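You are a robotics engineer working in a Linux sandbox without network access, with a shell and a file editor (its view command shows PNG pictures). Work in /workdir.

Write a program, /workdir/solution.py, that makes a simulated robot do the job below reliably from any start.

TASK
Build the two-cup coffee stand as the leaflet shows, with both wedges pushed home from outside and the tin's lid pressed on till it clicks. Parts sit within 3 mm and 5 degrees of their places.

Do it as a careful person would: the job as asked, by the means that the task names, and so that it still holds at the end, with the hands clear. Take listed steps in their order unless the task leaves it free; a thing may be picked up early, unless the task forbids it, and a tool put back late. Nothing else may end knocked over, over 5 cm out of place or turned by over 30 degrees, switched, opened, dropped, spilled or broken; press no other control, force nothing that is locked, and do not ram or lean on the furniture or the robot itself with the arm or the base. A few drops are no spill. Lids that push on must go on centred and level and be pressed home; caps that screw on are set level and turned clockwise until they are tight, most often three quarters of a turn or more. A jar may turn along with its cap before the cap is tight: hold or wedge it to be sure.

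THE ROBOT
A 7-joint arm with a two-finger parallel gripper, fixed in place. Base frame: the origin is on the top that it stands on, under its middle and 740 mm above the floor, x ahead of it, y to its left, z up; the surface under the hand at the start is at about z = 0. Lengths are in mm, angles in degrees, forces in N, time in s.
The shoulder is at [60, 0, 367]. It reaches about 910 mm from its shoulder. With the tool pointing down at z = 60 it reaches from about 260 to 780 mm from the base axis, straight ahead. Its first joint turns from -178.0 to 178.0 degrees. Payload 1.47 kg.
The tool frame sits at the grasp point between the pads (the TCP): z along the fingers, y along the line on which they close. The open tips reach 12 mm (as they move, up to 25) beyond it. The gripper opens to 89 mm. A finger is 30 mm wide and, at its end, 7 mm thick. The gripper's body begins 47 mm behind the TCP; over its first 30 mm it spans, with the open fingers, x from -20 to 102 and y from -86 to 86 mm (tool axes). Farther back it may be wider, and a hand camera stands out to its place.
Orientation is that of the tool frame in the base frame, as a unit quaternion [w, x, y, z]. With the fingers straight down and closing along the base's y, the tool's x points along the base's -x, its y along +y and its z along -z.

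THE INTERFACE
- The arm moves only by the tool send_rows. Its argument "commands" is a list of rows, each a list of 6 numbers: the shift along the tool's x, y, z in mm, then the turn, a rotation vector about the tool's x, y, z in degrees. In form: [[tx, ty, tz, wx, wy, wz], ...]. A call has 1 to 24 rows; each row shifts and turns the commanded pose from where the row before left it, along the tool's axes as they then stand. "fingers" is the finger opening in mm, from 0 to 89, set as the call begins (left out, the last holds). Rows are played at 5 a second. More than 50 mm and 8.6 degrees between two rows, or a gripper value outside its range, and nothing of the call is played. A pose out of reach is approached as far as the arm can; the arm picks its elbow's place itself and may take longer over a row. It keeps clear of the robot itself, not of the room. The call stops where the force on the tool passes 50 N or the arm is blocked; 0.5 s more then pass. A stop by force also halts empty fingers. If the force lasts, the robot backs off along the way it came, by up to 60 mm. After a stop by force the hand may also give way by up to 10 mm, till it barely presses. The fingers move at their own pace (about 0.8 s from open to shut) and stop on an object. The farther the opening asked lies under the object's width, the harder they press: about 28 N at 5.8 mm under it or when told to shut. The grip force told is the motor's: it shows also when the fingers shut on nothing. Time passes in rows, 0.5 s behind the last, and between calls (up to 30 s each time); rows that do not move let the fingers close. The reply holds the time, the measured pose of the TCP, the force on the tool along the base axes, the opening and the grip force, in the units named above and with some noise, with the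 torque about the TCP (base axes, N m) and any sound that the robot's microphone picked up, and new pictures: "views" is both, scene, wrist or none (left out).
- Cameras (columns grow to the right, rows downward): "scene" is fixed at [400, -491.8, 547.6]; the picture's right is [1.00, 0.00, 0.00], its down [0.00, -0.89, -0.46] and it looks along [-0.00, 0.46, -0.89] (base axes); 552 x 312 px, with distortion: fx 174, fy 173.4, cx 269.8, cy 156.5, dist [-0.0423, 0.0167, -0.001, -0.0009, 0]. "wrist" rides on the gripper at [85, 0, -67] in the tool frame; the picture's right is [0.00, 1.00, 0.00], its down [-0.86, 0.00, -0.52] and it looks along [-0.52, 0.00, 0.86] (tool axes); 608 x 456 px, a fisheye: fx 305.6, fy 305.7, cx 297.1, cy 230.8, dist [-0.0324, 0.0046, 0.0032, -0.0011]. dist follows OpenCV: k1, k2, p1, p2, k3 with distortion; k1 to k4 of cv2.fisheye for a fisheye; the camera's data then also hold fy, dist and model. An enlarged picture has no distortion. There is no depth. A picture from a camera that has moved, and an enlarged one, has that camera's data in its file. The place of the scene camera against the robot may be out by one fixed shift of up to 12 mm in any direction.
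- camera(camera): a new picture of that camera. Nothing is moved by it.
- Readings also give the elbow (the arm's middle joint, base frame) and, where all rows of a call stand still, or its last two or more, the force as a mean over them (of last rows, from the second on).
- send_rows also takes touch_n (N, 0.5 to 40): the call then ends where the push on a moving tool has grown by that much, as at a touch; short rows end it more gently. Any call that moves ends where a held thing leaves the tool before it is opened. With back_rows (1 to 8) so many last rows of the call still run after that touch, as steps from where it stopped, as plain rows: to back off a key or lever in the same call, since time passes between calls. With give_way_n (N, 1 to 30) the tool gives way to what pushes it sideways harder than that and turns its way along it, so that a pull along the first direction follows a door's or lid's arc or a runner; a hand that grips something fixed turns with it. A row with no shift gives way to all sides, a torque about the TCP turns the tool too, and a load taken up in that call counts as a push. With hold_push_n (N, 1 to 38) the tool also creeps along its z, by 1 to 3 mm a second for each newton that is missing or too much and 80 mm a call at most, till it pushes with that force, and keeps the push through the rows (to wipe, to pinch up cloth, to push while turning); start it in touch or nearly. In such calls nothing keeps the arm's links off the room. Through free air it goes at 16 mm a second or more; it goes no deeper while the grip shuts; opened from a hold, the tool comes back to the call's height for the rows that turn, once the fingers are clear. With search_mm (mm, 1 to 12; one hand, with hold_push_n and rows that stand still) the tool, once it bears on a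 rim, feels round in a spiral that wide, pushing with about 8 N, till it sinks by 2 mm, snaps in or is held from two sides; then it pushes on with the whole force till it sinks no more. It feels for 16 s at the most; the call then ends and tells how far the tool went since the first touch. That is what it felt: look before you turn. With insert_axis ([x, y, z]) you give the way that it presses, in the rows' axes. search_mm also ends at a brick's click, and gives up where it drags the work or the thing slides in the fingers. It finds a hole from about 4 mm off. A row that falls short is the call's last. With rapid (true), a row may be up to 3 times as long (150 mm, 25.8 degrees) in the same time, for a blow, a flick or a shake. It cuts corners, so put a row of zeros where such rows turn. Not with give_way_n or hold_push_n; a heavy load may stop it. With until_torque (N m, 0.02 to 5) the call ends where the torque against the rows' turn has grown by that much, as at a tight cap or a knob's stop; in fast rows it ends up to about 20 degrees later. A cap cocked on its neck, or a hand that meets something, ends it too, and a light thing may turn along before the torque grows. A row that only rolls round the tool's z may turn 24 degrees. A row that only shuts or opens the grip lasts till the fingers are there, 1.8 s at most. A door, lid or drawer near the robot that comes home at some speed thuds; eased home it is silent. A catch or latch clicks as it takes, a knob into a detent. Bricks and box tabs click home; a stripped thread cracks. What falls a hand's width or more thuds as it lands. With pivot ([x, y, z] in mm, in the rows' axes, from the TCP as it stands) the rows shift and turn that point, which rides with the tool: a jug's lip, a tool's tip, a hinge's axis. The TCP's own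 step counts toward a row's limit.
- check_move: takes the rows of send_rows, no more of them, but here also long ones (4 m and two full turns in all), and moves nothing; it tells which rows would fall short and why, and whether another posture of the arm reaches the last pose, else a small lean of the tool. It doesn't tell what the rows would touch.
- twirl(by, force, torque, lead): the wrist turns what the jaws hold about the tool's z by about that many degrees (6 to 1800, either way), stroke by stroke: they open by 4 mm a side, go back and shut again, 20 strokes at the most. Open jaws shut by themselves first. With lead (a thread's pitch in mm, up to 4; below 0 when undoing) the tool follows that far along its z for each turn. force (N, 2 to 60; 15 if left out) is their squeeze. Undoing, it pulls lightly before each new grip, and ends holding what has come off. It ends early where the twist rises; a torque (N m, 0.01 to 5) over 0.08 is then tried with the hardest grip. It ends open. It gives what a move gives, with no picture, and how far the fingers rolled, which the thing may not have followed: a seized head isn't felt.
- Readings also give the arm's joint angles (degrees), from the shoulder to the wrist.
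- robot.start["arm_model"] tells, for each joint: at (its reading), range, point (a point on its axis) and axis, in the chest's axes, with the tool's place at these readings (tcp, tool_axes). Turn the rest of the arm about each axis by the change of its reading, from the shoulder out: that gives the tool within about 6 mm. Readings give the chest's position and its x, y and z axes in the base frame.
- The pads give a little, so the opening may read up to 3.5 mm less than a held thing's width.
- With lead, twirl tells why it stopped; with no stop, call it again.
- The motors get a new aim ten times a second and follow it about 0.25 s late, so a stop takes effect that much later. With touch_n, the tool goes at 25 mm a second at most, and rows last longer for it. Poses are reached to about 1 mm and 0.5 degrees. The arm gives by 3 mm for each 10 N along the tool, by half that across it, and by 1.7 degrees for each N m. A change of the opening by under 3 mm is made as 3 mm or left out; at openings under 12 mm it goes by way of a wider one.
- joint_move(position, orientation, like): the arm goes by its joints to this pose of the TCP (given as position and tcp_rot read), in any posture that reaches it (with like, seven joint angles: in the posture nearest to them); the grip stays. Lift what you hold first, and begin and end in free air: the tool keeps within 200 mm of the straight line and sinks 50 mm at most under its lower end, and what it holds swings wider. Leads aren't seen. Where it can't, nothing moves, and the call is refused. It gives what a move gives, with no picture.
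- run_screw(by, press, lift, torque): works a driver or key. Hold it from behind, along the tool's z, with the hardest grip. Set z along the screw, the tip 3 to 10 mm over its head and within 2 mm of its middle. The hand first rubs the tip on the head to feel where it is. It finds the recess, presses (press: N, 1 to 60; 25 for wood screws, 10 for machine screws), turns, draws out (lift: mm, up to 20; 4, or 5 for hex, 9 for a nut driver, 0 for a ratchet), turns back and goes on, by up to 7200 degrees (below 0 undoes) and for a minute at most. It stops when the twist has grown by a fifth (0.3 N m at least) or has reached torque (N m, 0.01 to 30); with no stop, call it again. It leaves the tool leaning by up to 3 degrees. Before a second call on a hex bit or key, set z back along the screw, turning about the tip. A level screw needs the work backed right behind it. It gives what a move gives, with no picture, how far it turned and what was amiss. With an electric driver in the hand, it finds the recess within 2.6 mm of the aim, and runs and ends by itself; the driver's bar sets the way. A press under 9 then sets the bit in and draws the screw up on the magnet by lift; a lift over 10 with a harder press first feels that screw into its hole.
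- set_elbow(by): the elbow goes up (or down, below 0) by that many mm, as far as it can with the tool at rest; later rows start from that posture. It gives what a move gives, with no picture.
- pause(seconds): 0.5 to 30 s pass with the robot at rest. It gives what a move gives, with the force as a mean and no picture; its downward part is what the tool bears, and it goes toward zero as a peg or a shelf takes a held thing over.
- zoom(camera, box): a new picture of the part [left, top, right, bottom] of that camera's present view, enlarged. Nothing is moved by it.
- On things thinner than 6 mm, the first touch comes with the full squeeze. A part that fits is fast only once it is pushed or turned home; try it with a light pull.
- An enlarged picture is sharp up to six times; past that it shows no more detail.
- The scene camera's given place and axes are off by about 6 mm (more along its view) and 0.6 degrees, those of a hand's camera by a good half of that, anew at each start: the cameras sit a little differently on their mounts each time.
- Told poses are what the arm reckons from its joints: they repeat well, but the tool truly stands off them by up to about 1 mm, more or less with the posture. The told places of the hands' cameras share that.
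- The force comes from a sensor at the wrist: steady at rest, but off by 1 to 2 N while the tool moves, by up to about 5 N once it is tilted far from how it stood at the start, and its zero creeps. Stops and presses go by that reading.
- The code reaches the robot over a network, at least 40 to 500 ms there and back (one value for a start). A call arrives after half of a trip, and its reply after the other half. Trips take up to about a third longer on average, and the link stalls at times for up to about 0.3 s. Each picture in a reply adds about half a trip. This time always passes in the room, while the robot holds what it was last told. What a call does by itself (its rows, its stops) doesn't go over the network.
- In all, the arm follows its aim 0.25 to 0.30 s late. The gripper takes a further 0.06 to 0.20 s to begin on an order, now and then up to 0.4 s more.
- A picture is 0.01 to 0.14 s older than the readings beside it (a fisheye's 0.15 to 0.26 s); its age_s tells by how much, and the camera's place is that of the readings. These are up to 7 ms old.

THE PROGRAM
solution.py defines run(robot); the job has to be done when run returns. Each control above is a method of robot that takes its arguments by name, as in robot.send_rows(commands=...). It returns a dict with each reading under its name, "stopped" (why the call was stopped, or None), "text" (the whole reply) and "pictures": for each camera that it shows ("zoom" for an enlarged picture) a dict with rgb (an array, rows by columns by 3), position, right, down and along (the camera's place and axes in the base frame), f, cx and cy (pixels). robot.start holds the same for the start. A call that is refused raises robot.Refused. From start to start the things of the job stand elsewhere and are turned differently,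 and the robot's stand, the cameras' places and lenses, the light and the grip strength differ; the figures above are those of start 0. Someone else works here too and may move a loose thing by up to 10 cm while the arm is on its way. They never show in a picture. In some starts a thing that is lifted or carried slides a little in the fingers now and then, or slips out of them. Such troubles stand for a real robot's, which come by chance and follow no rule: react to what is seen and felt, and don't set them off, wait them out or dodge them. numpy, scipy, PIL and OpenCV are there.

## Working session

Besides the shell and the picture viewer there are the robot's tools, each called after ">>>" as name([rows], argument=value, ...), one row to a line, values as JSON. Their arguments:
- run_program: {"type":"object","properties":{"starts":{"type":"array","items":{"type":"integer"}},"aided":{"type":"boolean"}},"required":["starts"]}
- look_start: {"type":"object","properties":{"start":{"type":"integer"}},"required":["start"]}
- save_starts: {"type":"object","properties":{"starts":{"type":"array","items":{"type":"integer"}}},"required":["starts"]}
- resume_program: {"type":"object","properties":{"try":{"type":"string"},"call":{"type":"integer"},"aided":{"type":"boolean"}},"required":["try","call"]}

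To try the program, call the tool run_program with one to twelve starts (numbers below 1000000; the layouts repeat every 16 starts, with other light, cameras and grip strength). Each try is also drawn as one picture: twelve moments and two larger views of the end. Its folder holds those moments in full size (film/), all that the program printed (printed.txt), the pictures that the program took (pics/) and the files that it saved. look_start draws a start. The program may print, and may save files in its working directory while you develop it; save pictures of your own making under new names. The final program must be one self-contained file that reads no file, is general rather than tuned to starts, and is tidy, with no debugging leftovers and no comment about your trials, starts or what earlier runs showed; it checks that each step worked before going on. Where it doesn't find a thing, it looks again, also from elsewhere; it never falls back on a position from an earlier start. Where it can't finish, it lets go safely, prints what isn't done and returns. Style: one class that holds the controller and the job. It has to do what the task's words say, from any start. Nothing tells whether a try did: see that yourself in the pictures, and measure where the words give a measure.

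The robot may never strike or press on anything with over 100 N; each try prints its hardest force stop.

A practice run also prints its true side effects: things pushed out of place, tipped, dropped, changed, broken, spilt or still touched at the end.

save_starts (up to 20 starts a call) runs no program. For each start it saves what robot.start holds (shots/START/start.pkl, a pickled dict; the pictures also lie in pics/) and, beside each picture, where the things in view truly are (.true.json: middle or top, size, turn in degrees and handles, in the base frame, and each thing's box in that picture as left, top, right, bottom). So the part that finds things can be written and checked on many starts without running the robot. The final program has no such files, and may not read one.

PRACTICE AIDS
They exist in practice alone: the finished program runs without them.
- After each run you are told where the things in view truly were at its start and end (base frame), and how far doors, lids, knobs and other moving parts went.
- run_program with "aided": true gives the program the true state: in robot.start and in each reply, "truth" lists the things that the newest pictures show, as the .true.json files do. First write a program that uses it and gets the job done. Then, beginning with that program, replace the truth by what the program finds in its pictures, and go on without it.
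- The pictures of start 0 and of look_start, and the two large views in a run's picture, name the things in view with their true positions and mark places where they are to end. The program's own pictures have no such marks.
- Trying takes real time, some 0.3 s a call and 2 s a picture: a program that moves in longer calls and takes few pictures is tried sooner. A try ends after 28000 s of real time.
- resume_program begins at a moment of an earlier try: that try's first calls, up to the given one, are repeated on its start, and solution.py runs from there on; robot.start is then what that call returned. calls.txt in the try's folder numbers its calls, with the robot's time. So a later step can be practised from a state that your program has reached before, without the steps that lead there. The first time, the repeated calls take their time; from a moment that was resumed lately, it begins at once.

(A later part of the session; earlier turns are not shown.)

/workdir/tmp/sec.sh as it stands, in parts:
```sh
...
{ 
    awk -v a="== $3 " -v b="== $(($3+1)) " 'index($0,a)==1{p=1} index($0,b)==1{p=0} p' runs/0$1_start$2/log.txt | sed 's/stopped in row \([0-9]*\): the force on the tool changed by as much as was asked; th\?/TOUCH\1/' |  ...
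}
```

```bash
cd /workdir; for s in 34 39 41; do echo == $s; sed -n '/grip board/,$p' runs/041_start$s/log.txt | sed 's/stopped in row \([0-9]*\): the force.*/TOUCH\1/' | cut -c1-160 | head -60; done
```

```text
== 34
 grip board #2 lean 15 yaw 178 spin None room 19.4
 v25 board ok 0.86 at [206.8  70.7  -0.   -1.6  -0.   -0. ] d [ 0.4 -0.3 -0.   0.  -0.  -0. ] TRUE[-0.8 -0.7  0. ] y0 t0/0
 v26 board ok 0.82 at [206.3  70.8  -0.   -1.5  -0.    0. ] d [-0.5  0.1  0.   0.   0.   0.1] TRUE[-0.3 -0.8  0. ] y0 t0/0
 drag spot [280.   100.     0.    -1.55   0.     0.  ] 0.1
   #79 t115.1 send_ {'touch_n': 3} p[230.3, 70.0, 29.8] F[-0.3, 0.1, 0.5] w88.8/0.0 q[15, 15, 8, 170, 24, 10, 0] TOUCH5
   #80 t116.1 send_ {} p[230.2, 70.0, 29.6] F[-2.8, -0.3, 14.5] w89.2/0.3 q[14, 16, 9, 170, 24, 9, 0]  
   #81 t117.6 send_ {'touch_n': 20} p[242.5, 74.5, 29.6] F[-4.8, -2.4, 16.9] w89.2/0.5 q[16, 16, 6, 168, 23, 11, 1]  
   #82 t119.1 send_ {'touch_n': 20} p[262.4, 82.1, 29.4] F[2.3, -0.1, 8.3] w89.2/0.8 q[18, 17, 4, 164, 21, 13, 3]  
   #83 t121.2 send_ {'touch_n': 20} p[274.5, 87.4, 28.8] F[-1.5, 1.1, 10.7] w89.9/2.4 q[19, 18, 3, 162, 20, 15, 4]  
   #84 t122.7 send_ {'touch_n': 20} p[287.5, 92.1, 29.6] F[0.3, -0.8, 2.4] w89.2/0.8 q[20, 19, 2, 159, 18, 16, 5] stopped in row 3: the held thing left the tool
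   #85 t124.2 send_ {'touch_n': 20} p[304.7, 99.6, 29.6] F[-1.5, -0.5, 13.1] w89.2/0.9 q[21, 20, 1, 156, 17, 18, 6]  
   #86 t125.9 send_ {} p[303.4, 99.3, 40.2] F[0.0, -0.2, -0.2] w88.8/0.1 q[21, 18, 0, 156, 16, 21, 7]  
   #87 t127.5 send_ {} p[320.0, 99.0, 102.6] F[-0.1, -0.2, -0.1] w88.8/0.2 q[22, 4, -4, 156, 9, 35, 12]  
 grip board #0 lean 0 yaw 178 spin 0 room 20.8
 v27 board ok 0.95 at [279.3  98.5   0.   -1.7  -0.   -0. ] d [-0.7 -1.5  0.  -0.  -0.  -0.1] TRUE[-0.3 -0.5 -0. ] y0 t0/0
 v28 board ok 0.84 at [279.5  98.7   0.   -1.6   0.    0. ] d [0.2 0.2 0.  0.  0.  0.1] TRUE[-0.5 -0.7 -0. ] y0 t0/0
   #101 t152.4 send_ {'touch_n': 3} p[263.1, 99.4, 25.3] F[0.4, 0.1, -3.0] w45.5/28.4 q[26, 20, 0, 172, 0, -12, 28] TOUCH7
== 39
 grip board #2 lean 15 yaw 163 spin None room 16.0
 v23 board ok 0.88 at [220.7  79.8  -0.  -17.1  -0.   -0. ] d [ 0.3 -0.4 -0.   0.  -0.   0.1] TRUE[-0.7  0.2  0. ] y0 t0/0
 v24 board ok 0.91 at [221.1  79.7  -0.  -17.   -0.    0. ] d [ 0.5  0.1 -0.   0.  -0.   0.1] TRUE[-1.1  0.3  0. ] y0 t0/0
 drag spot [240.   160.     0.   -27.04   0.     0.  ] 0.2
   #72 t113.0 send_ {'touch_n': 3} p[243.1, 72.5, 29.6] F[0.1, -0.1, 0.4] w88.9/0.2 q[12, 16, 11, 167, 38, 10, 1] TOUCH5
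   #73 t114.1 send_ {} p[243.0, 72.6, 29.4] F[-2.3, -0.1, 15.3] w89.3/0.2 q[12, 16, 11, 167, 38, 10, 1]  
   #74 t116.2 send_ {'touch_n': 20} p[249.4, 88.1, 30.8] F[0.7, -1.3, 17.4] w85.3/9.6 q[14, 16, 12, 166, 39, 11, 5]  
   #75 t118.4 send_ {'touch_n': 20} p[251.7, 102.8, 30.8] F[1.4, -0.9, 8.3] w85.7/0.1 q[15, 17, 13, 165, 41, 11, 8]  
   #76 t120.0 send_ {'touch_n': 20} p[253.7, 115.4, 29.6] F[-0.4, -0.4, 2.7] w89.3/0.3 q[17, 18, 13, 164, 42, 10, 11] TOUCH3
   #77 t121.7 send_ {'touch_n': 20} p[257.7, 128.5, 30.3] F[0.1, 0.1, 0.0] w88.9/0.1 q[18, 18, 13, 162, 42, 12, 14] TOUCH3
   #78 t123.4 send_ {'touch_n': 20} p[260.6, 143.2, 29.9] F[0.0, 0.5, 2.1] w88.9/0.2 q[19, 19, 15, 161, 43, 12, 16] TOUCH4
   #79 t124.9 send_ {} p[260.0, 142.7, 43.8] F[0.3, -0.3, 0.1] w88.9/0.0 q[21, 15, 12, 162, 40, 15, 20]  
   #80 t126.6 send_ {} p[275.9, 135.9, 107.0] F[0.3, 0.0, 0.0] w88.9/0.1 q[22, -2, 6, 164, 24, 30, 31]  
 grip board #0 lean 0 yaw 153 spin 0 room 8.3
 v25 board MISS 0.39 at [243.2 151.5   0.  -19.7   0.   -0. ] d [ 6.7 -6.1  0.  -0.   0.   7.3] TRUE[ -9.2 -22.5  -0. ] y0 t0/0
FIND AGAIN board [240.   160.     0.   -27.04   0.     0.  ] near [240. 160.   7.]
 make_out v[26, 27] board at [240. 160.   7.] 1 -> 0.11 [231.9 154.7  -0.1 -27.3  -0.    0.1]  TRUE[  2.1 -25.7   0.1] y7 t0/0 cpu 1
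 make_out v[29, 30] board at [236. 130.   7.] 209 -> 0.96 [234.4 129.5  -0.2 -19.9  -0.   -0.3]  TRUE[-0.5 -0.5  0.2] y0 t0/0 cpu 8
FOUND [234.45 129.45  -0.23 -19.86  -0.02  -0.33]
 grip board #2 lean 15 yaw 160 spin None room 11.3
 v31 board ok 0.83 at [235.  130.   -0.2 -19.7  -0.   -0.3] d [ 0.3  0.7  0.   0.  -0.   0.2] TRUE[-1.  -1.   0.2] y0 t0/0
 v32 board ok 0.61 at [234.9 129.6  -0.2 -19.5  -0.   -0.3] d [ 0.1 -0.4 -0.   0.  -0.   0.2] TRUE[-0.9 -0.6  0.2] y-1 t0/0
 drag spot [240.   160.     0.   -19.47   0.     0.  ] 0.1
   #114 t181.9 send_ {'touch_n': 3} p[257.6, 121.6, 29.8] F[-0.1, -0.5, 2.2] w88.9/0.3 q[20, 18, 10, 162, 39, 13, 11] TOUCH5
   #115 t183.0 send_ {} p[257.8, 122.1, 29.3] F[-2.5, 0.5, 12.6] w89.3/0.0 q[20, 18, 11, 162, 40, 12, 10]  
   #116 t184.8 send_ {'touch_n': 20} p[259.5, 128.3, 28.7] F[0.6, 0.1, 11.1] w90.0/6.0 q[20, 19, 11, 162, 40, 12, 11]  
   #117 t186.7 send_ {'touch_n': 20} p[261.9, 135.1, 31.9] F[-0.1, 1.1, 9.4] w83.2/4.2 q[22, 18, 10, 161, 39, 13, 14] stopped in row 2: the held thing left the 
   #118 t187.8 send_ {'touch_n': 20} p[261.6, 135.3, 30.3] F[0.8, -1.4, 1.8] w87.1/0.1 q[22, 18, 10, 161, 39, 13, 14] TOUCH2
   #119 t189.4 send_ {'touch_n': 20} p[263.7, 144.9, 29.7] F[-0.3, -0.6, 3.3] w89.3/0.0 q[24, 19, 10, 160, 39, 13, 15] TOUCH3
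   #120 t191.2 send_ {'touch_n': 20} p[263.3, 149.4, 30.0] F[-0.5, -1.0, 2.8] w88.9/0.5 q[24, 19, 10, 159, 38, 14, 16] TOUCH2
   #121 t192.6 send_ {} p[263.9, 150.9, 43.5] F[0.3, -0.3, 0.0] w88.9/0.0 q[26, 15, 8, 160, 35, 17, 20]  
   #122 t194.3 send_ {} p[279.7, 145.9, 106.7] F[0.2, -0.1, 0.0] w88.9/0.0 q[27, 0, 2, 161, 20, 31, 31]  
 grip board #0 lean 0 yaw 161 spin 0 room 9.6
 v33 board ok 0.50 at [241.2 152.    0.  -19.1   0.   -0. ] d [ 3.8 -7.1  0.  -0.   0.   0.4] TRUE[-2.2 -4.  -0. ] y0 t0/0
 grip board #0 lean 0 yaw 161 spin 0 room 10.2
 v34 board ok 0.85 at [239.4 148.2   0.  -19.3   0.    0. ] d [-0.5 -4.1  0.   0.  -0.  -0.2] TRUE[-0.4 -0.2 -0. ] y0 t0/0
 v35 board ok 0.87 at [239.5 147.9   0.  -19.1   0.    0. ] d [ 0.2 -0.3  0.   0.   0.   0.2] TRUE[-0.5  0.1 -0. ] y0 t0/0
   #141 t228.1 send_ {'touch_n': 3} p[225.2, 152.2, 26.0] F[0.2, -0.3, -3.0] w45.7/22.4 q[43, 20, -2, 173, -3, -13, 64] TOUCH7
== 41
 grip board #2 lean 15 yaw -163 spin None room 14.5
 v23 board ok 0.88 at [220.8 111.9   0.   17.4  -0.    0. ] d [ 0.3 -0.3  0.   0.  -0.   0.1] TRUE[-0.8 -0.9 -0. ] y1 t0/0
 v24 board ok 0.98 at [220.3 111.4   0.   17.4  -0.    0. ] d [-0.6 -0.3  0.   0.  -0.   0. ] TRUE[-0.3 -0.4 -0. ] y1 t0/0
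 drag spot [260.   140.     0.     7.43   0.     0.  ] 0.1
   #72 t105.5 send_ {'touch_n': 3} p[243.2, 118.9, 29.8] F[-0.5, 0.7, -0.2] w88.8/0.0 q[28, 17, 4, 164, 11, 14, 4] TOUCH5
   #73 t106.5 send_ {} p[243.2, 118.9, 29.5] F[-3.4, -0.6, 13.2] w89.2/0.7 q[28, 17, 4, 164, 11, 13, 4]  
   #74 t107.7 send_ {'touch_n': 20} p[252.8, 124.4, 29.3] F[-1.8, 0.3, 12.1] w89.2/0.8 q[28, 18, 4, 162, 12, 14, 4]  
   #75 t109.7 send_ {'touch_n': 20} p[262.0, 130.6, 31.7] F[-2.8, 2.6, 19.9] w83.2/12.0 q[28, 18, 4, 160, 12, 16, 6]  
   #76 t110.8 send_ {'touch_n': 20} p[262.0, 130.7, 29.5] F[-0.8, 0.3, 4.0] w89.2/0.1 q[28, 19, 4, 160, 13, 16, 6] TOUCH2
   #77 t112.1 send_ {'touch_n': 20} p[264.1, 131.7, 30.8] F[-0.5, 0.4, -0.3] w88.0/0.2 q[28, 19, 3, 159, 13, 18, 8] TOUCH2
   #78 t114.5 send_ {'touch_n': 20} p[287.2, 144.1, 29.2] F[0.9, 0.4, 8.7] w89.6/1.9 q[27, 21, 3, 155, 15, 19, 10]  
   #79 t116.1 send_ {} p[284.1, 143.2, 40.4] F[-0.7, 0.5, -0.3] w88.8/0.1 q[27, 18, 3, 155, 14, 22, 10]  
   #80 t117.7 send_ {} p[302.0, 145.3, 103.1] F[-0.7, 0.2, -0.7] w88.8/0.0 q[28, 5, 1, 154, 10, 36, 14]  
 grip board #0 lean 0 yaw -173 spin 0 room 25.0
 v25 board ok 0.94 at [262.5 137.4  -0.   11.   -0.    0. ] d [ 2.1 -2.9 -0.   0.  -0.   3.6] TRUE[-1.5 -0.4  0. ] y0 t0/0
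 v26 board ok 0.86 at [262.3 136.9   0.   11.    0.    0. ] d [-0.3 -0.5  0.  -0.   0.  -0. ] TRUE[-1.3  0.1 -0. ] y0 t0/0
   #94 t142.2 send_ {'touch_n': 3} p[247.6, 133.9, 25.7] F[-0.2, -0.1, -3.1] w45.6/27.7 q[36, 20, 0, 172, -1, -12, 25] TOUCH6
```

```bash
cd /workdir; ls; wc -l src/*; cat mk.sh; cat src/a_geometry.py
```

```text
__pycache__
basic.py
bench1.py
bench2.py
bench3.py
ed.py
eng.py
ikk.py
kin.py
log.sh
m1.py
m2.py
m3.py
m4.py
m5.py
m6.py
m7.py
m8.py
m9.py
mk.sh
off2.py
offline.py
pics
runs
sheet.py
shots
solution.py
src
st.py
start0
tmp
tools.py
   462 src/a_geometry.py
   155 src/b2_colour.py
   119 src/b_vision.py
   478 src/c_class.py
   525 src/d_job.py
   135 src/dev.py
    56 src/dev_aided.py
    21 src/dev_collect.py
    58 src/dev_run.py
    30 src/dev_x1.py
    29 src/dev_x2.py
    17 src/dev_x3.py
    17 src/dev_x4.py
    31 src/dev_x5.py
     4 src/z_run.py
  2137 total
#!/bin/bash
# usage: mk.sh 'RESUME=None;STOP=99;...' [files]
cd /workdir/src
{ cat a_geometry.py b_vision.py b2_colour.py c_class.py d_job.py; echo; echo "RESUME=None;STOP=99;VERBOSE=0;SAVE=1;LAYOUT=0;WATCH=None;DROPS={}"; echo "$1"
python - "$1" <<'P'
import sys,pickle,numpy as np
RESUME=None; exec(sys.argv[1])
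if RESUME:
    print('STATE =',open(f'/workdir/runs/{RESUME[0]}/state{RESUME[1]}.pkl','rb').read())
    w=pickle.load(open('/workdir/shots/0/start.pkl','rb'))['pictures']['wrist']
    print('LENS =',{k:np.array(v).tolist() for k,v in w.items() if k!='rgb'})
P
cat dev.py ${2:-dev_run.py}; } > ../solution.py
python -m py_compile ../solution.py
"""Builds the two-cup coffee stand.

Every part is found by its colour, then measured by fitting its edges to enlarged pictures of the wrist camera,
which is first calibrated on the stand's base. A part is measured again in the hand, felt into its seat, and
checked in a last picture. Lengths are in mm, angles in degrees; poses are 4 x 4 matrices in the base frame.
"""
from functools import lru_cache
from types import SimpleNamespace as Record

import cv2
import numpy as np
from numpy.linalg import inv, norm
from scipy.ndimage import gaussian_filter1d
from scipy.optimize import minimize
from scipy.spatial import ConvexHull
from scipy.spatial.transform import Rotation


# ---------------------------------------------------------------- poses

def pose(x=0, y=0, z=0, yaw=0, pitch=0, roll=0):
    T = np.eye(4)
    T[:3, :3] = Rotation.from_euler("ZYX", [yaw, pitch, roll], degrees=True).as_matrix()
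    T[:3, 3] = x, y, z
    return T


def twist(six):
    """The pose made of a shift and a rotation vector."""
    T = np.eye(4)
    T[:3, :3] = Rotation.from_rotvec(six[3:], degrees=True).as_matrix()
    T[:3, 3] = six[:3]
    return T


def untwist(T):
    return np.r_[T[:3, 3], Rotation.from_matrix(T[:3, :3]).as_rotvec(degrees=True)]


def apply(T, points):
    return np.asarray(points, float) @ T[:3, :3].T + T[:3, 3]


def shifted(T, by):
    T = T.copy()
    T[:3, 3] += by
    return T


def raised(T, by):
    return shifted(T, [0, 0, by])


def between(A, B, share):
    return A @ twist(share * untwist(inv(A) @ B))


def turned(T, frame, angle):
    """The pose, turned about the z axis of a frame."""
    return frame @ pose(yaw=angle) @ inv(frame) @ T


def yaw_of(T):
    return np.degrees(np.arctan2(T[1, 0], T[0, 0]))


def tilt_of(T):
    return np.degrees(np.arccos(np.clip(T[2, 2], -1, 1)))


def wrap(angle):
    return (angle + 180) % 360 - 180


def unit(vectors):
    return vectors / (norm(vectors, axis=-1, keepdims=True) + 1e-12)


def pointing_down(yaw, lean=0):
    """The tool's attitude: camera towards yaw + 180, wrist leaning towards the camera's side."""
    return pose(yaw=yaw, pitch=-lean) @ np.diag([-1., 1., -1., 1.])


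def rows_along(start, goal, pace):
    """The rows of send_rows for a straight move."""
    step = untwist(inv(start) @ goal)
    count = int(max(1, np.ceil(norm(step[:3]) / pace), np.ceil(norm(step[3:]) / 8)))
    stops = [between(start, goal, i / count) for i in range(count + 1)]
    return [untwist(inv(a) @ b).tolist() for a, b in zip(stops, stops[1:])]


# ---------------------------------------------------------------- shapes

def ring(radius, z, x=0, y=0, sides=48):
    angles = np.arange(sides) * 2 * np.pi / sides
    return np.c_[x + radius * np.cos(angles), y + radius * np.sin(angles), np.full(sides, z)]


def lathe(*profile, sides=48):
    return np.vstack([ring(radius, z, sides=sides) for radius, z in profile])


def rect(x0, x1, y0, y1, z, chamfer=0):
    c = chamfer
    corners = [(x0 + c, y0), (x1 - c, y0), (x1, y0 + c), (x1, y1 - c), (x1 - c, y1), (x0 + c, y1), (x0, y1 - c),
               (x0, y0 + c)]
    return np.array([(x, y, z) for x, y in corners[::1 if chamfer else 2]], float)


def box(x0, x1, y0, y1, z0, z1, chamfer=0):
    return np.vstack([rect(x0, x1, y0, y1, z0, chamfer), rect(x0, x1, y0, y1, z1, chamfer)])


def prism(profile, half_width):
    return np.array([(x, side * half_width, z) for x, z in profile for side in (-1, 1)], float)


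def depth_outside(points, planes):
    return (points @ planes[:, :3].T + planes[:, 3]).max(axis=1)


def solid(pieces, rims=(), step=1.5):
    """A shape of convex pieces and rims of holes, with points along its edges and the faces that meet there."""
    edges, planes = [], []
    for owner, corners in enumerate(pieces):
        hull = ConvexHull(corners)
        planes.append(np.unique(hull.equations.round(4), axis=0))
        normals = hull.equations[:, :3]
        for face, (triangle, neighbours) in enumerate(zip(hull.simplices, hull.neighbors)):
            for opposite, other in enumerate(neighbours):
                if other > face and normals[face] @ normals[other] < 0.9999:
                    a, b = corners[np.delete(triangle, opposite)]
                    edges.append([*a, *b, *normals[face], *normals[other], owner])
    for rim in rims:
        up = unit(np.cross(rim[0] - rim.mean(0), rim[1] - rim.mean(0)))
        edges += [[*a, *b, *up, *unit(np.cross(up, b - a)), -1] for a, b in zip(rim, np.roll(rim, -1, 0))]
    edges = np.array(edges)
    counts = np.maximum(1, np.round(norm(edges[:, 3:6] - edges[:, :3], axis=1) / step)).astype(int)
    share = np.concatenate([(np.arange(n) + 0.5) / n for n in counts])[:, None]
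    edges = np.repeat(edges, counts, axis=0)
    points = edges[:, :3] * (1 - share) + edges[:, 3:6] * share
    keep = np.ones(len(points), bool)
    for owner, piece in enumerate(planes):
        keep &= np.isin(edges[:, 12], (owner, -1)) | (depth_outside(points, piece) > 0.2)
    edges, corners = edges[keep], np.vstack(pieces)
    middle = (corners.min(0) + corners.max(0)) / 2
    centre = np.average([piece.mean(0) for piece in pieces], axis=0, weights=[ConvexHull(piece).volume for piece in pieces])
    return Record(points=points[keep], along=unit(edges[:, 3:6] - edges[:, :3]), face=edges[:, 6:9],
                  other_face=edges[:, 9:12], rim=edges[:, 12] < 0, planes=planes, pieces=pieces, corners=corners,
                  middle=middle, radius=norm(corners - middle, axis=1).max(), centre=centre)


def lowest(shape, T):
    return apply(T, shape.corners)[:, 2].min()


def highest(shape, T):
    return apply(T, shape.corners)[:, 2].max()


def grounded(shape, T):
    """The pose with the same attitude in which the shape stands on the floor, its middle over the origin."""
    return shifted(T, -np.r_[apply(T, shape.middle)[:2], lowest(shape, T)])


def apart(shape, A, B):
    """How far the shape's middle goes from one pose to the other."""
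    return norm(apply(A, shape.middle) - apply(B, shape.middle))


def hidden(points, eye, planes, margin):
    """Which points the convex piece, grown by margin, hides from the eye."""
    slope = (eye - points) @ planes[:, :3].T
    cut = (margin - points @ planes[:, :3].T - planes[:, 3]) / np.where(np.abs(slope) < 1e-9, 1e-9, slope)
    return np.where(slope < 0, cut, 0).max(1).clip(min=0) < np.where(slope >= 0, cut, 1).min(1).clip(max=1)


def gap(shape_a, A, shape_b, B, enough):
    """About how far two shapes are apart, up to enough."""
    least = enough
    if norm(apply(A, shape_a.middle) - apply(B, shape_b.middle)) > shape_a.radius + shape_b.radius + enough:
        return least
    for one, other, T in ((shape_a, shape_b, inv(B) @ A), (shape_b, shape_a, inv(A) @ B)):
        points = apply(T, one.points[::1 + len(one.points) // 700])
        for corners, planes in zip(other.pieces, other.planes):
            near = points[((points > corners.min(0) - least) & (points < corners.max(0) + least)).all(1)]
            if len(near):
                least = min(least, depth_outside(near, planes).min())
    return least


def tip_reach(opening):
    """How far the finger tips stand beyond the TCP."""
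    return 55 * np.sqrt(1 - (0.645 - (89 - opening) / 110) ** 2) - 29.6


@lru_cache(None)
def hand_shape(opening, with_camera=True):
    tip, y = tip_reach(opening), opening / 2
    linkage = [(y + 2, tip - 42), (y + 16, tip - 42), (y + 43, tip - 72), (y + 43, tip - 86), (30, -95), (20, -55)]
    finger = [box(-15, 15, y, y + 7, tip - 42, tip), box(-9, 9, y + 7, y + 12.5, tip - 45, tip - 10),
              prism(linkage, 13)[:, [1, 0, 2]]]
    pieces = finger + [piece * [1, -1, 1] for piece in finger]
    pieces.append(np.vstack([rect(-23, 23, -51, 51, -49), rect(-36, 36, -54, 54, -150), rect(-38, 38, -38, 38, -170)]))
    if with_camera:
        pieces += [prism([(36, -135), (36, -115), (72, -78), (92, -62), (104, -72), (112, -95), (90, -108)], 16),
                   box(-62, -33, -22, 22, -128, -84), lathe((46, -170), (46, -295), sides=12)]
    return solid(pieces, step=5)


def fingertips_shape():
    """The tips of the wide open fingers, exact enough to calibrate the camera on."""
    finger = [box(-14, 14, 44.9, 47, -24, 10.7), box(-15, 15, 47, 52.7, -24, 11.2), box(-9, 9, 52.7, 57.5, -24, 1.5)]
    shape = solid(finger + [piece * [1, -1, 1] for piece in finger], step=0.7)
    x, y, z = np.abs(shape.points[:, 0]), np.abs(shape.points[:, 1]), shape.points[:, 2]
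    keep = (x > 10) & (y > 52.6) & (z > 3) | (y > 47.1) & (z > 11.1) | (y < 45) & ((z > 10.6) | (shape.points[:, 0] < 0) & (z > -18))
    for name in ("points", "along", "face", "other_face", "rim"):
        setattr(shape, name, getattr(shape, name)[keep])
    return shape


# The parts' own axes are those they have on the stand: x to its back, z up.
def base_shape():
    rims = [ring(36.5, 0, -18, y) for y in (-10, 80)] + [rect(4.4, 39.6, y - 9.6, y + 9.6, 0) for y in (-65, 135)]
    return solid([box(-67.5, 67.5, -165, 165, -25, 0, 8)], rims + [ring(28.2, 0, -24, -126), ring(5.8, 0, 40, -126, 24)])


def board_shape():
    rims = [ring(26.5, 14, -15.5, y) for y in (-45, 45)] + [rect(1, 30, y - 9.6, y + 9.6, 14) for y in (-100, 100)]
    return solid([box(-57.5, 57.5, -130, 130, 0, 14, 7)], rims + [rect(35, 42, -20.5, 20.5, 14)])


def upright_shape():
    pieces = [box(-17, 17, -9, 9, -16, 0), prism([(-29, 0), (-29, 23), (-17, 51.5), (29, 51.5), (29, 0)], 9),
              box(-17, 29, -9, 9, 51.5, 107), prism([(-17, 107), (-29, 137), (-29, 161.5), (11.5, 161.5), (11.5, 107)], 9),
              box(11.5, 20.6, -9, 9, 107, 133.4), box(20.6, 29, -9, 9, 107, 161.5),
              np.vstack([box(-23, 5, -9, 9, 161.5, 199), rect(-20.5, 2.5, -6.5, 6.5, 203)])]
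    hole = np.array([(-14.6, 9, 174.3), (-14.6, 9, 189.3), (-3.6, 9, 189.3), (-3.6, 9, 174.3)])
    return solid(pieces, [hole, hole[::-1] * [1, -1, 1]])


def crest_shape():
    arc = [(45 * np.cos(a), 7.4 + 39.7 * np.sin(a)) for a in np.linspace(0, np.pi, 15)]
    return solid([prism([(-45, 0), (45, 0)] + arc, 3)[:, [1, 0, 2]], box(-3, 3, -20, 20, -12, 0)])


def cup_shape():
    handle = [apply(pose(-27 - 19 * np.sin(a), 0, 33 + 17 * np.cos(a), pitch=90 - np.degrees(a)), ring(2.9, 0, sides=12))
              for a in np.linspace(0.1, np.pi - 0.1, 13)]
    return solid([lathe((27.5, 0), (28, 58)), np.vstack(handle)], [ring(24.9, 58)])


def sock_shape():
    handle = np.vstack([ring(r, x, 9, 0, 16) for r, x in ((4, -40), (6, -43), (6, -77), (4, -80))])[:, [2, 1, 0]]
    bag = lathe((21.6, 0), (18.7, -30), (16, -55), (11.3, -77), (4.4, -91), sides=24)
    return solid([lathe((27, 0), (27, 3.4), (24.8, 4.5)), handle, bag], [ring(19.4, 4.5)])


SHAPES = {
    "base": base_shape(),
    "dish": solid([lathe((34, 0), (35, 15))], [ring(31.9, 15)]),
    "cup": cup_shape(),
    "tin": solid([lathe((27, 0), (27, 62))], [ring(23.9, 62)]),
    "scoop": solid([lathe((3.5, 0), (5, 2.5), (5, 81), sides=24),
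                    lathe((17, -5), (15, 5), (8, 11), (0.5, 12), sides=32)[:, [2, 1, 0]] + [0, 0, 98]]),
    "lid": solid([lathe((28, 6), (28, 10.2)), lathe((8, 10.2), (10.1, 26.2), (3, 28), sides=24),
                  lathe((23, 0), (23.5, 6))]),
    "upright": upright_shape(),
    "rail": solid([box(-4, 4, -126, 126, 20, 48), box(-4, 4, -90.5, 90.5, 0, 20), box(-4, 4, 109.5, 126, 0, 20),
                   box(-4, 4, -126, -109.5, 0, 20)]),
    "board": board_shape(),
    "wedge": solid([box(-15.8, -0.2, -6.8, 6.8, 0.2, 23.8),
                    np.vstack([prism([(-1, 0), (-1, 12.8), (29.1, 0), (29.1, 9.6)], 5.1), prism([(36.2, 0), (36.2, 7.1)], 3)])],
                   step=1),
    "crest": crest_shape(),
    "collar": solid([lathe((30, 12), (30, 21)), lathe((24.7, 0), (26, 12))], [ring(22.9, 21), ring(22.9, 0)[::-1]]),
    "sock": sock_shape(),
    "parts rack": solid([box(-20, 100, -140, 140, -12, 10)], step=5),
    "sock rack": solid([box(-34, 34, -100, 100, -12, 0), box(-34, 34, -100, -84, -110, -12),
                        box(-34, 34, 84, 100, -110, -12)], step=5),
    "robot": solid([box(-142, 150, -142, 232, 62, 112), lathe((70, 112), (70, 430), sides=16) + [60, 0, 0]], step=8),
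    "leaflet and wall": solid([prism([(130, -12), (250, 310), (330, 310), (330, -12)], 225) - [0, 80, 0],
                               box(315, 330, -1100, 400, -12, 800)], step=20),
}
FINGERTIPS = fingertips_shape()
ROUND = ("dish", "tin", "lid", "collar")
FLAT = ("base", "board", "parts rack", "sock rack")
LOOSE = ("board", "lid", "tin", "cup", "cup", "dish", "dish", "collar", "collar", "wedge", "wedge")
TURNS = {**dict.fromkeys(ROUND, (0,)), **dict.fromkeys(("cup", "sock"), (0, 4, -4, 8, -8)), "wedge": (0, 8, -8, 16, -16),
         "board": np.arange(-9, 9.1, 1.5)}
BASE_TOP = 27.8
SHOULDER = np.array([60., 0., 367.])

# The points of the table over which the camera looks for things.
SCAN = [(270, y) for y in (150, -100, -350, -600)]

# The racks and what they hold, seen from the rack.
RACKS = {
    "full parts rack": [("parts rack", pose()), ("rail", pose()), ("scoop", pose(70, -112, -7)),
                        ("crest", pose(70, -40, 12.5)), ("upright", pose(65, 35, 10.5)), ("upright", pose(65, 100, 10.5))],
    "full sock rack": [("sock rack", pose()), ("sock", pose(y=-43)), ("sock", pose(y=43))],
}
SHAPES.update({rack: solid([apply(T, piece) for kind, T in held for piece in SHAPES[kind].pieces])
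               for rack, held in RACKS.items()})

# Each part's kind and its place, seen from the middle of the base's top, in the leaflet's order.
STEPS = [
    ("dish", pose(-18, 80, -3.3)), ("dish", pose(-18, -10, -3.3)),
    ("cup", pose(-18, 80, -0.2)), ("cup", pose(-18, -10, -0.2)),
    ("tin", pose(-24, -126, -8)),
    ("scoop", pose(40, -126, -18)), ("lid", pose(-24, -126, 48)),
    ("upright", pose(22, -65, 0)), ("upright", pose(22, 135, 0)),
    ("rail", pose(38, 35, 113.5)),
    ("board", pose(-2.5, 35, 161.5)),
    ("wedge", pose(12.9, 144, 175.5, -90)), ("wedge", pose(12.9, -74, 175.5, 90)),
    ("crest", pose(36, 35, 175.5)),
    ("collar", pose(-18, 80, 163.5)), ("collar", pose(-18, -10, 163.5)),
    ("sock", pose(-18, 80, 184.5)), ("sock", pose(-18, -10, 184.5)),
]

# What each kind goes into, if not the base.
HOLDERS = {"cup": "dish", "lid": "tin", "wedge": "upright", "crest": "board", "collar": "board", "sock": "collar"}
WITH_PLAY = ("cup", "sock")

# The turns with which a kind fits its seat. One that fell may go in askew first, to be taken anew from there.
SPINS = {**dict.fromkeys((*ROUND, "scoop"), range(0, 360, 30)), **dict.fromkeys(("upright", "rail", "crest"), (0, 180)),
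         "sock": (0, 20, -20, 40, -40)}
FRONTED = ("scoop", "upright", "sock")

# How a kind goes in: from what height over its seat, below what height nothing can catch it any more, the height of
# its leading end in its own axes, the push that sends it home, and how far the hand may lean then.
FITS = {kind: Record(**dict(zip(("depth", "inside", "lead", "push", "lean"), values))) for kind, values in {
    "dish": (3.5, 1.8, 0, 4, 8),
    "cup": (12, 5, 0, 4, 33),
    "tin": (8, 5, 0, 8, 33),
    "scoop": (18, 14, 0, 6, 68),
    "lid": (6, 4.5, 0, 38, 8),
    "upright": (16, 11, -16, 10, 68),
    "rail": (48, 22, 10, 10, 68),
    "board": (42, 30, 0, 10, 8),
    "wedge": (2, 0, 0, 3, 8),
    "crest": (12, 8, -12, 10, 68),
    "collar": (12, 2.5, 0, 10, 8),
    "sock": (92, 10, 0, 4, 68),
}.items()}
SEARCH = [(0, 0), (0, 0)] + [spot[:2] for radius, sides in ((0.8, 6), (1.6, 10)) for spot in ring(radius, 0, sides=sides)]


# ---------------------------------------------------------------- grips

AROUND = range(0, 360, 15)
SKEWS = (0, 20, -20)
LEANS = (0, -12, 12, -22, 22, -30, 30, -38, 38, -46, 46, -54, -62)


def pinches(point, width, depths, yaws, cost=0, leans=LEANS, skews=(0,), about=pose(), drop=0):
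    """Ways to pinch a part at a point where it is so wide, with the finger tips so far past that point.

    The yaws turn round the z axis of about. A skew pinch closes aslant, and turns the part by so much. Where the
    fingers reach below a flange, the part has to drop the last bit into its seat.
    """
    return [Record(frame=pose(*point) @ about @ pose(yaw=yaw + skew), width=width, depth=depth, lean=lean, drop=drop,
                   aligned=pose(*point, skew) @ inv(pose(*point)),
                   cost=cost + abs(lean) / 3 + 8 * shallow + 4 * rank * (len(yaws) == 2) + 2 * abs(skew))
            for rank, yaw in enumerate(yaws) for shallow, depth in enumerate(depths) for lean in leans for skew in skews]


PINCHES = {
    "dish": pinches((0, 0, 13), 70, (8.7,), AROUND),
    "cup": pinches((0, 0, 42), 56, (12,), (0, 180)) + pinches((0, 0, 42), 56, (12, 4), AROUND, 30),
    "tin": pinches((0, 0, 44), 54, (12,), AROUND),
    "scoop": (pinches((3.1, 0, 97), 16, (19,), (90, -90)) + pinches((0, 0, 46), 10, (8, 4), AROUND, 30)
              + [pinch for z in (66, 12) for pinch in pinches((0, 0, z), 10, (4,), AROUND, 50, LEANS[:5])]
              + pinches((-1, 0, 98), 34, (8, 4), (0, 180), 50, LEANS[:5])),
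    "lid": pinches((0, 0, 22), 20, (10,), AROUND) + pinches((0, 0, 8), 56, (8,), AROUND, 50),
    "upright": (pinches((-9, 0, 185), 18, (15,), (180, 0)) + pinches((-9, 0, 180), 28, (12,), (90, -90), 30)
                + pinches((6, 0, 85), 46, (12,), (90, -90), 25)),
    "rail": pinches((0, 30, 38), 8, (16,), (-90,)) + pinches((0, -30, 38), 8, (16,), (90,)),
    "board": (pinches((-15.5, 0, 8), 46, (6,), (180, 0), leans=(0,))
              + [pinch for x in (20, 36) for lean in (15, 25, 35, 42)
                 for pinch in pinches((x, 0, 17 + 15 * np.sin(np.radians(lean))), 87, (0,), (180, 0), x / 5, (lean,))]),
    "wedge": (pinches((-8, 0, 14), 14, (11.5,), (180, 0), skews=SKEWS) + pinches((-8, 0, 25), 16, (10.5, 6), (90, -90), 12, skews=SKEWS)
              + [pinch for x in (-17, 1) for pinch in pinches((x, 0, 18), 14, (8,), (180, 0), 14, skews=SKEWS)]
              + [pinch for x in (19, 28) for pinch in pinches((x, 0, 7), 10, (5,), (180, 0), 16, skews=SKEWS)]),
    "crest": (pinches((0, 0, 30), 6, (16, 4), (90, -90)) + pinches((0, 0, 26), 83, (4,), (0, 180), 30)
              + pinches((0, 0, 17.5), 59, (4,), (0, 180), 20, about=pose(roll=90))),
    "collar": pinches((0, 0, 17), 60, (10, 4), AROUND, drop=6),
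    "sock": (pinches((-60, 0, 9), 12, (19, 9), (180, 0)) + pinches((-58, 0, 9), 12, (8,), AROUND, 20, about=pose(pitch=90))
             + pinches((0, 0, 2), 54, (6,), AROUND, 30, drop=18)),
}


def grips_for(kind, T):
    """The ways to hold a part that lies at T, each as deep as the surface under it allows; the best first.

    Those that are not final serve only to fetch it to a better spot, or to set it upright.
    """
    grips, floor = [], max(0, lowest(SHAPES[kind], T))
    for number, pinch in enumerate(PINCHES[kind]):
        frame = T @ pinch.frame
        slant = abs(frame[2, 1])
        if slant > 0.7:
            continue
        down = unit(frame[2, 1] * frame[:3, 1] - [0, 0, 1])
        frame[:3, :3] = np.c_[np.cross(frame[:3, 1], down), frame[:3, 1], down]
        opening = min(89, pinch.width + (16 if slant < 0.2 else 9))
        height = (frame[2, 3] - floor - 1.5 - max(0, slant - 0.02) * (opening / 2 + 7)) / -down[2]
        sine, cosine = abs(np.sin(np.radians(pinch.lean))), np.cos(np.radians(pinch.lean))
        depth = min(pinch.depth, height / (sine + cosine))
        if slant > 0.1 and depth < 3:
            continue
        aside = np.sign(pinch.lean) * max(0, 15 - (height - depth * cosine) / (sine + 1e-9))
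        tool = inv(T) @ frame @ pose(pitch=-pinch.lean) @ pose(-aside, 0, depth - tip_reach(pinch.width - 2))
        final = 180 - tilt_of(tool) < FITS[kind].lean and np.allclose(pinch.aligned, pose())
        grips.append(Record(T=tool, aligned=pinch.aligned, width=pinch.width, opening=opening, lean=pinch.lean, number=number,
                            drop=pinch.drop, final=final, cost=pinch.cost + 30 * (not final) + 40 * slant))
    return sorted(grips, key=lambda grip: grip.cost)


def fits_round(kind, grip):
    """Whether the hand meets the part with its pads only. The board is held inside its holes."""
    return kind == "board" or gap(hand_shape(grip.width + 3), grip.T, SHAPES[kind], grip.aligned, 1) > 0.3


def way_down(shape, T, grip):
    """How to let go of a part, turned about its pinch, so that it comes to rest as upright as it can; and the cost."""
    if tilt_of(T) < 10:
        return grounded(shape, pose(yaw=yaw_of(T))), 0
    poses = [grounded(shape, T @ grip.T @ pose(pitch=turn) @ inv(grip.T)) for turn in range(0, 360, 5)]
    heights, count = [apply(at, shape.centre)[2] for at in poses], len(poses)

    def settled(i):
        lower = min(i % count, (i - 1) % count, (i + 1) % count, key=heights.__getitem__)
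        return lower if lower == i else settled(lower)

    options = []
    for i, at in enumerate(poses):
        hand, lean = hand_shape(grip.width), 180 - tilt_of(at @ grip.T)
        drop = max(0, 1.5 - lowest(hand, at @ grip.T), 10 - apply(at @ grip.T, hand.pieces[-3])[:, 2].min())
        tilt = max(tilt_of(poses[settled(i + slack)]) for slack in (-2, 0, 2))
        if lean < 66:
            options.append((tilt + drop + abs(wrap(5 * (i - settled(i)))) / 4 + lean / 10, i, drop))
    cost, i, drop = min(options)
    return raised(poses[i], drop), cost


@lru_cache(None)
def rests(kind):
    """The attitudes in which a kind can lie on a level surface."""
    if kind == "board":
        return [pose()]
    shape, found = SHAPES[kind], []
    hull = ConvexHull(shape.corners).equations
    heights = -(hull[:, :3] @ shape.centre + hull[:, 3])
    for height, down in sorted(zip(heights, hull[:, :3]), key=lambda pair: pair[0]):
        foot = shape.centre + height * down
        if kind in ROUND:
            down = np.array([norm(down[:2]), 0, down[2]])
        if depth_outside(foot[None], hull)[0] < 0.2 and all(down @ other < 0.93 for other in found):
            found.append(down)
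    return [grounded(shape, twist(np.r_[0, 0, 0, Rotation.align_vectors([[0, 0, -1]], [down])[0].as_rotvec(degrees=True)]))
            for down in found]
```

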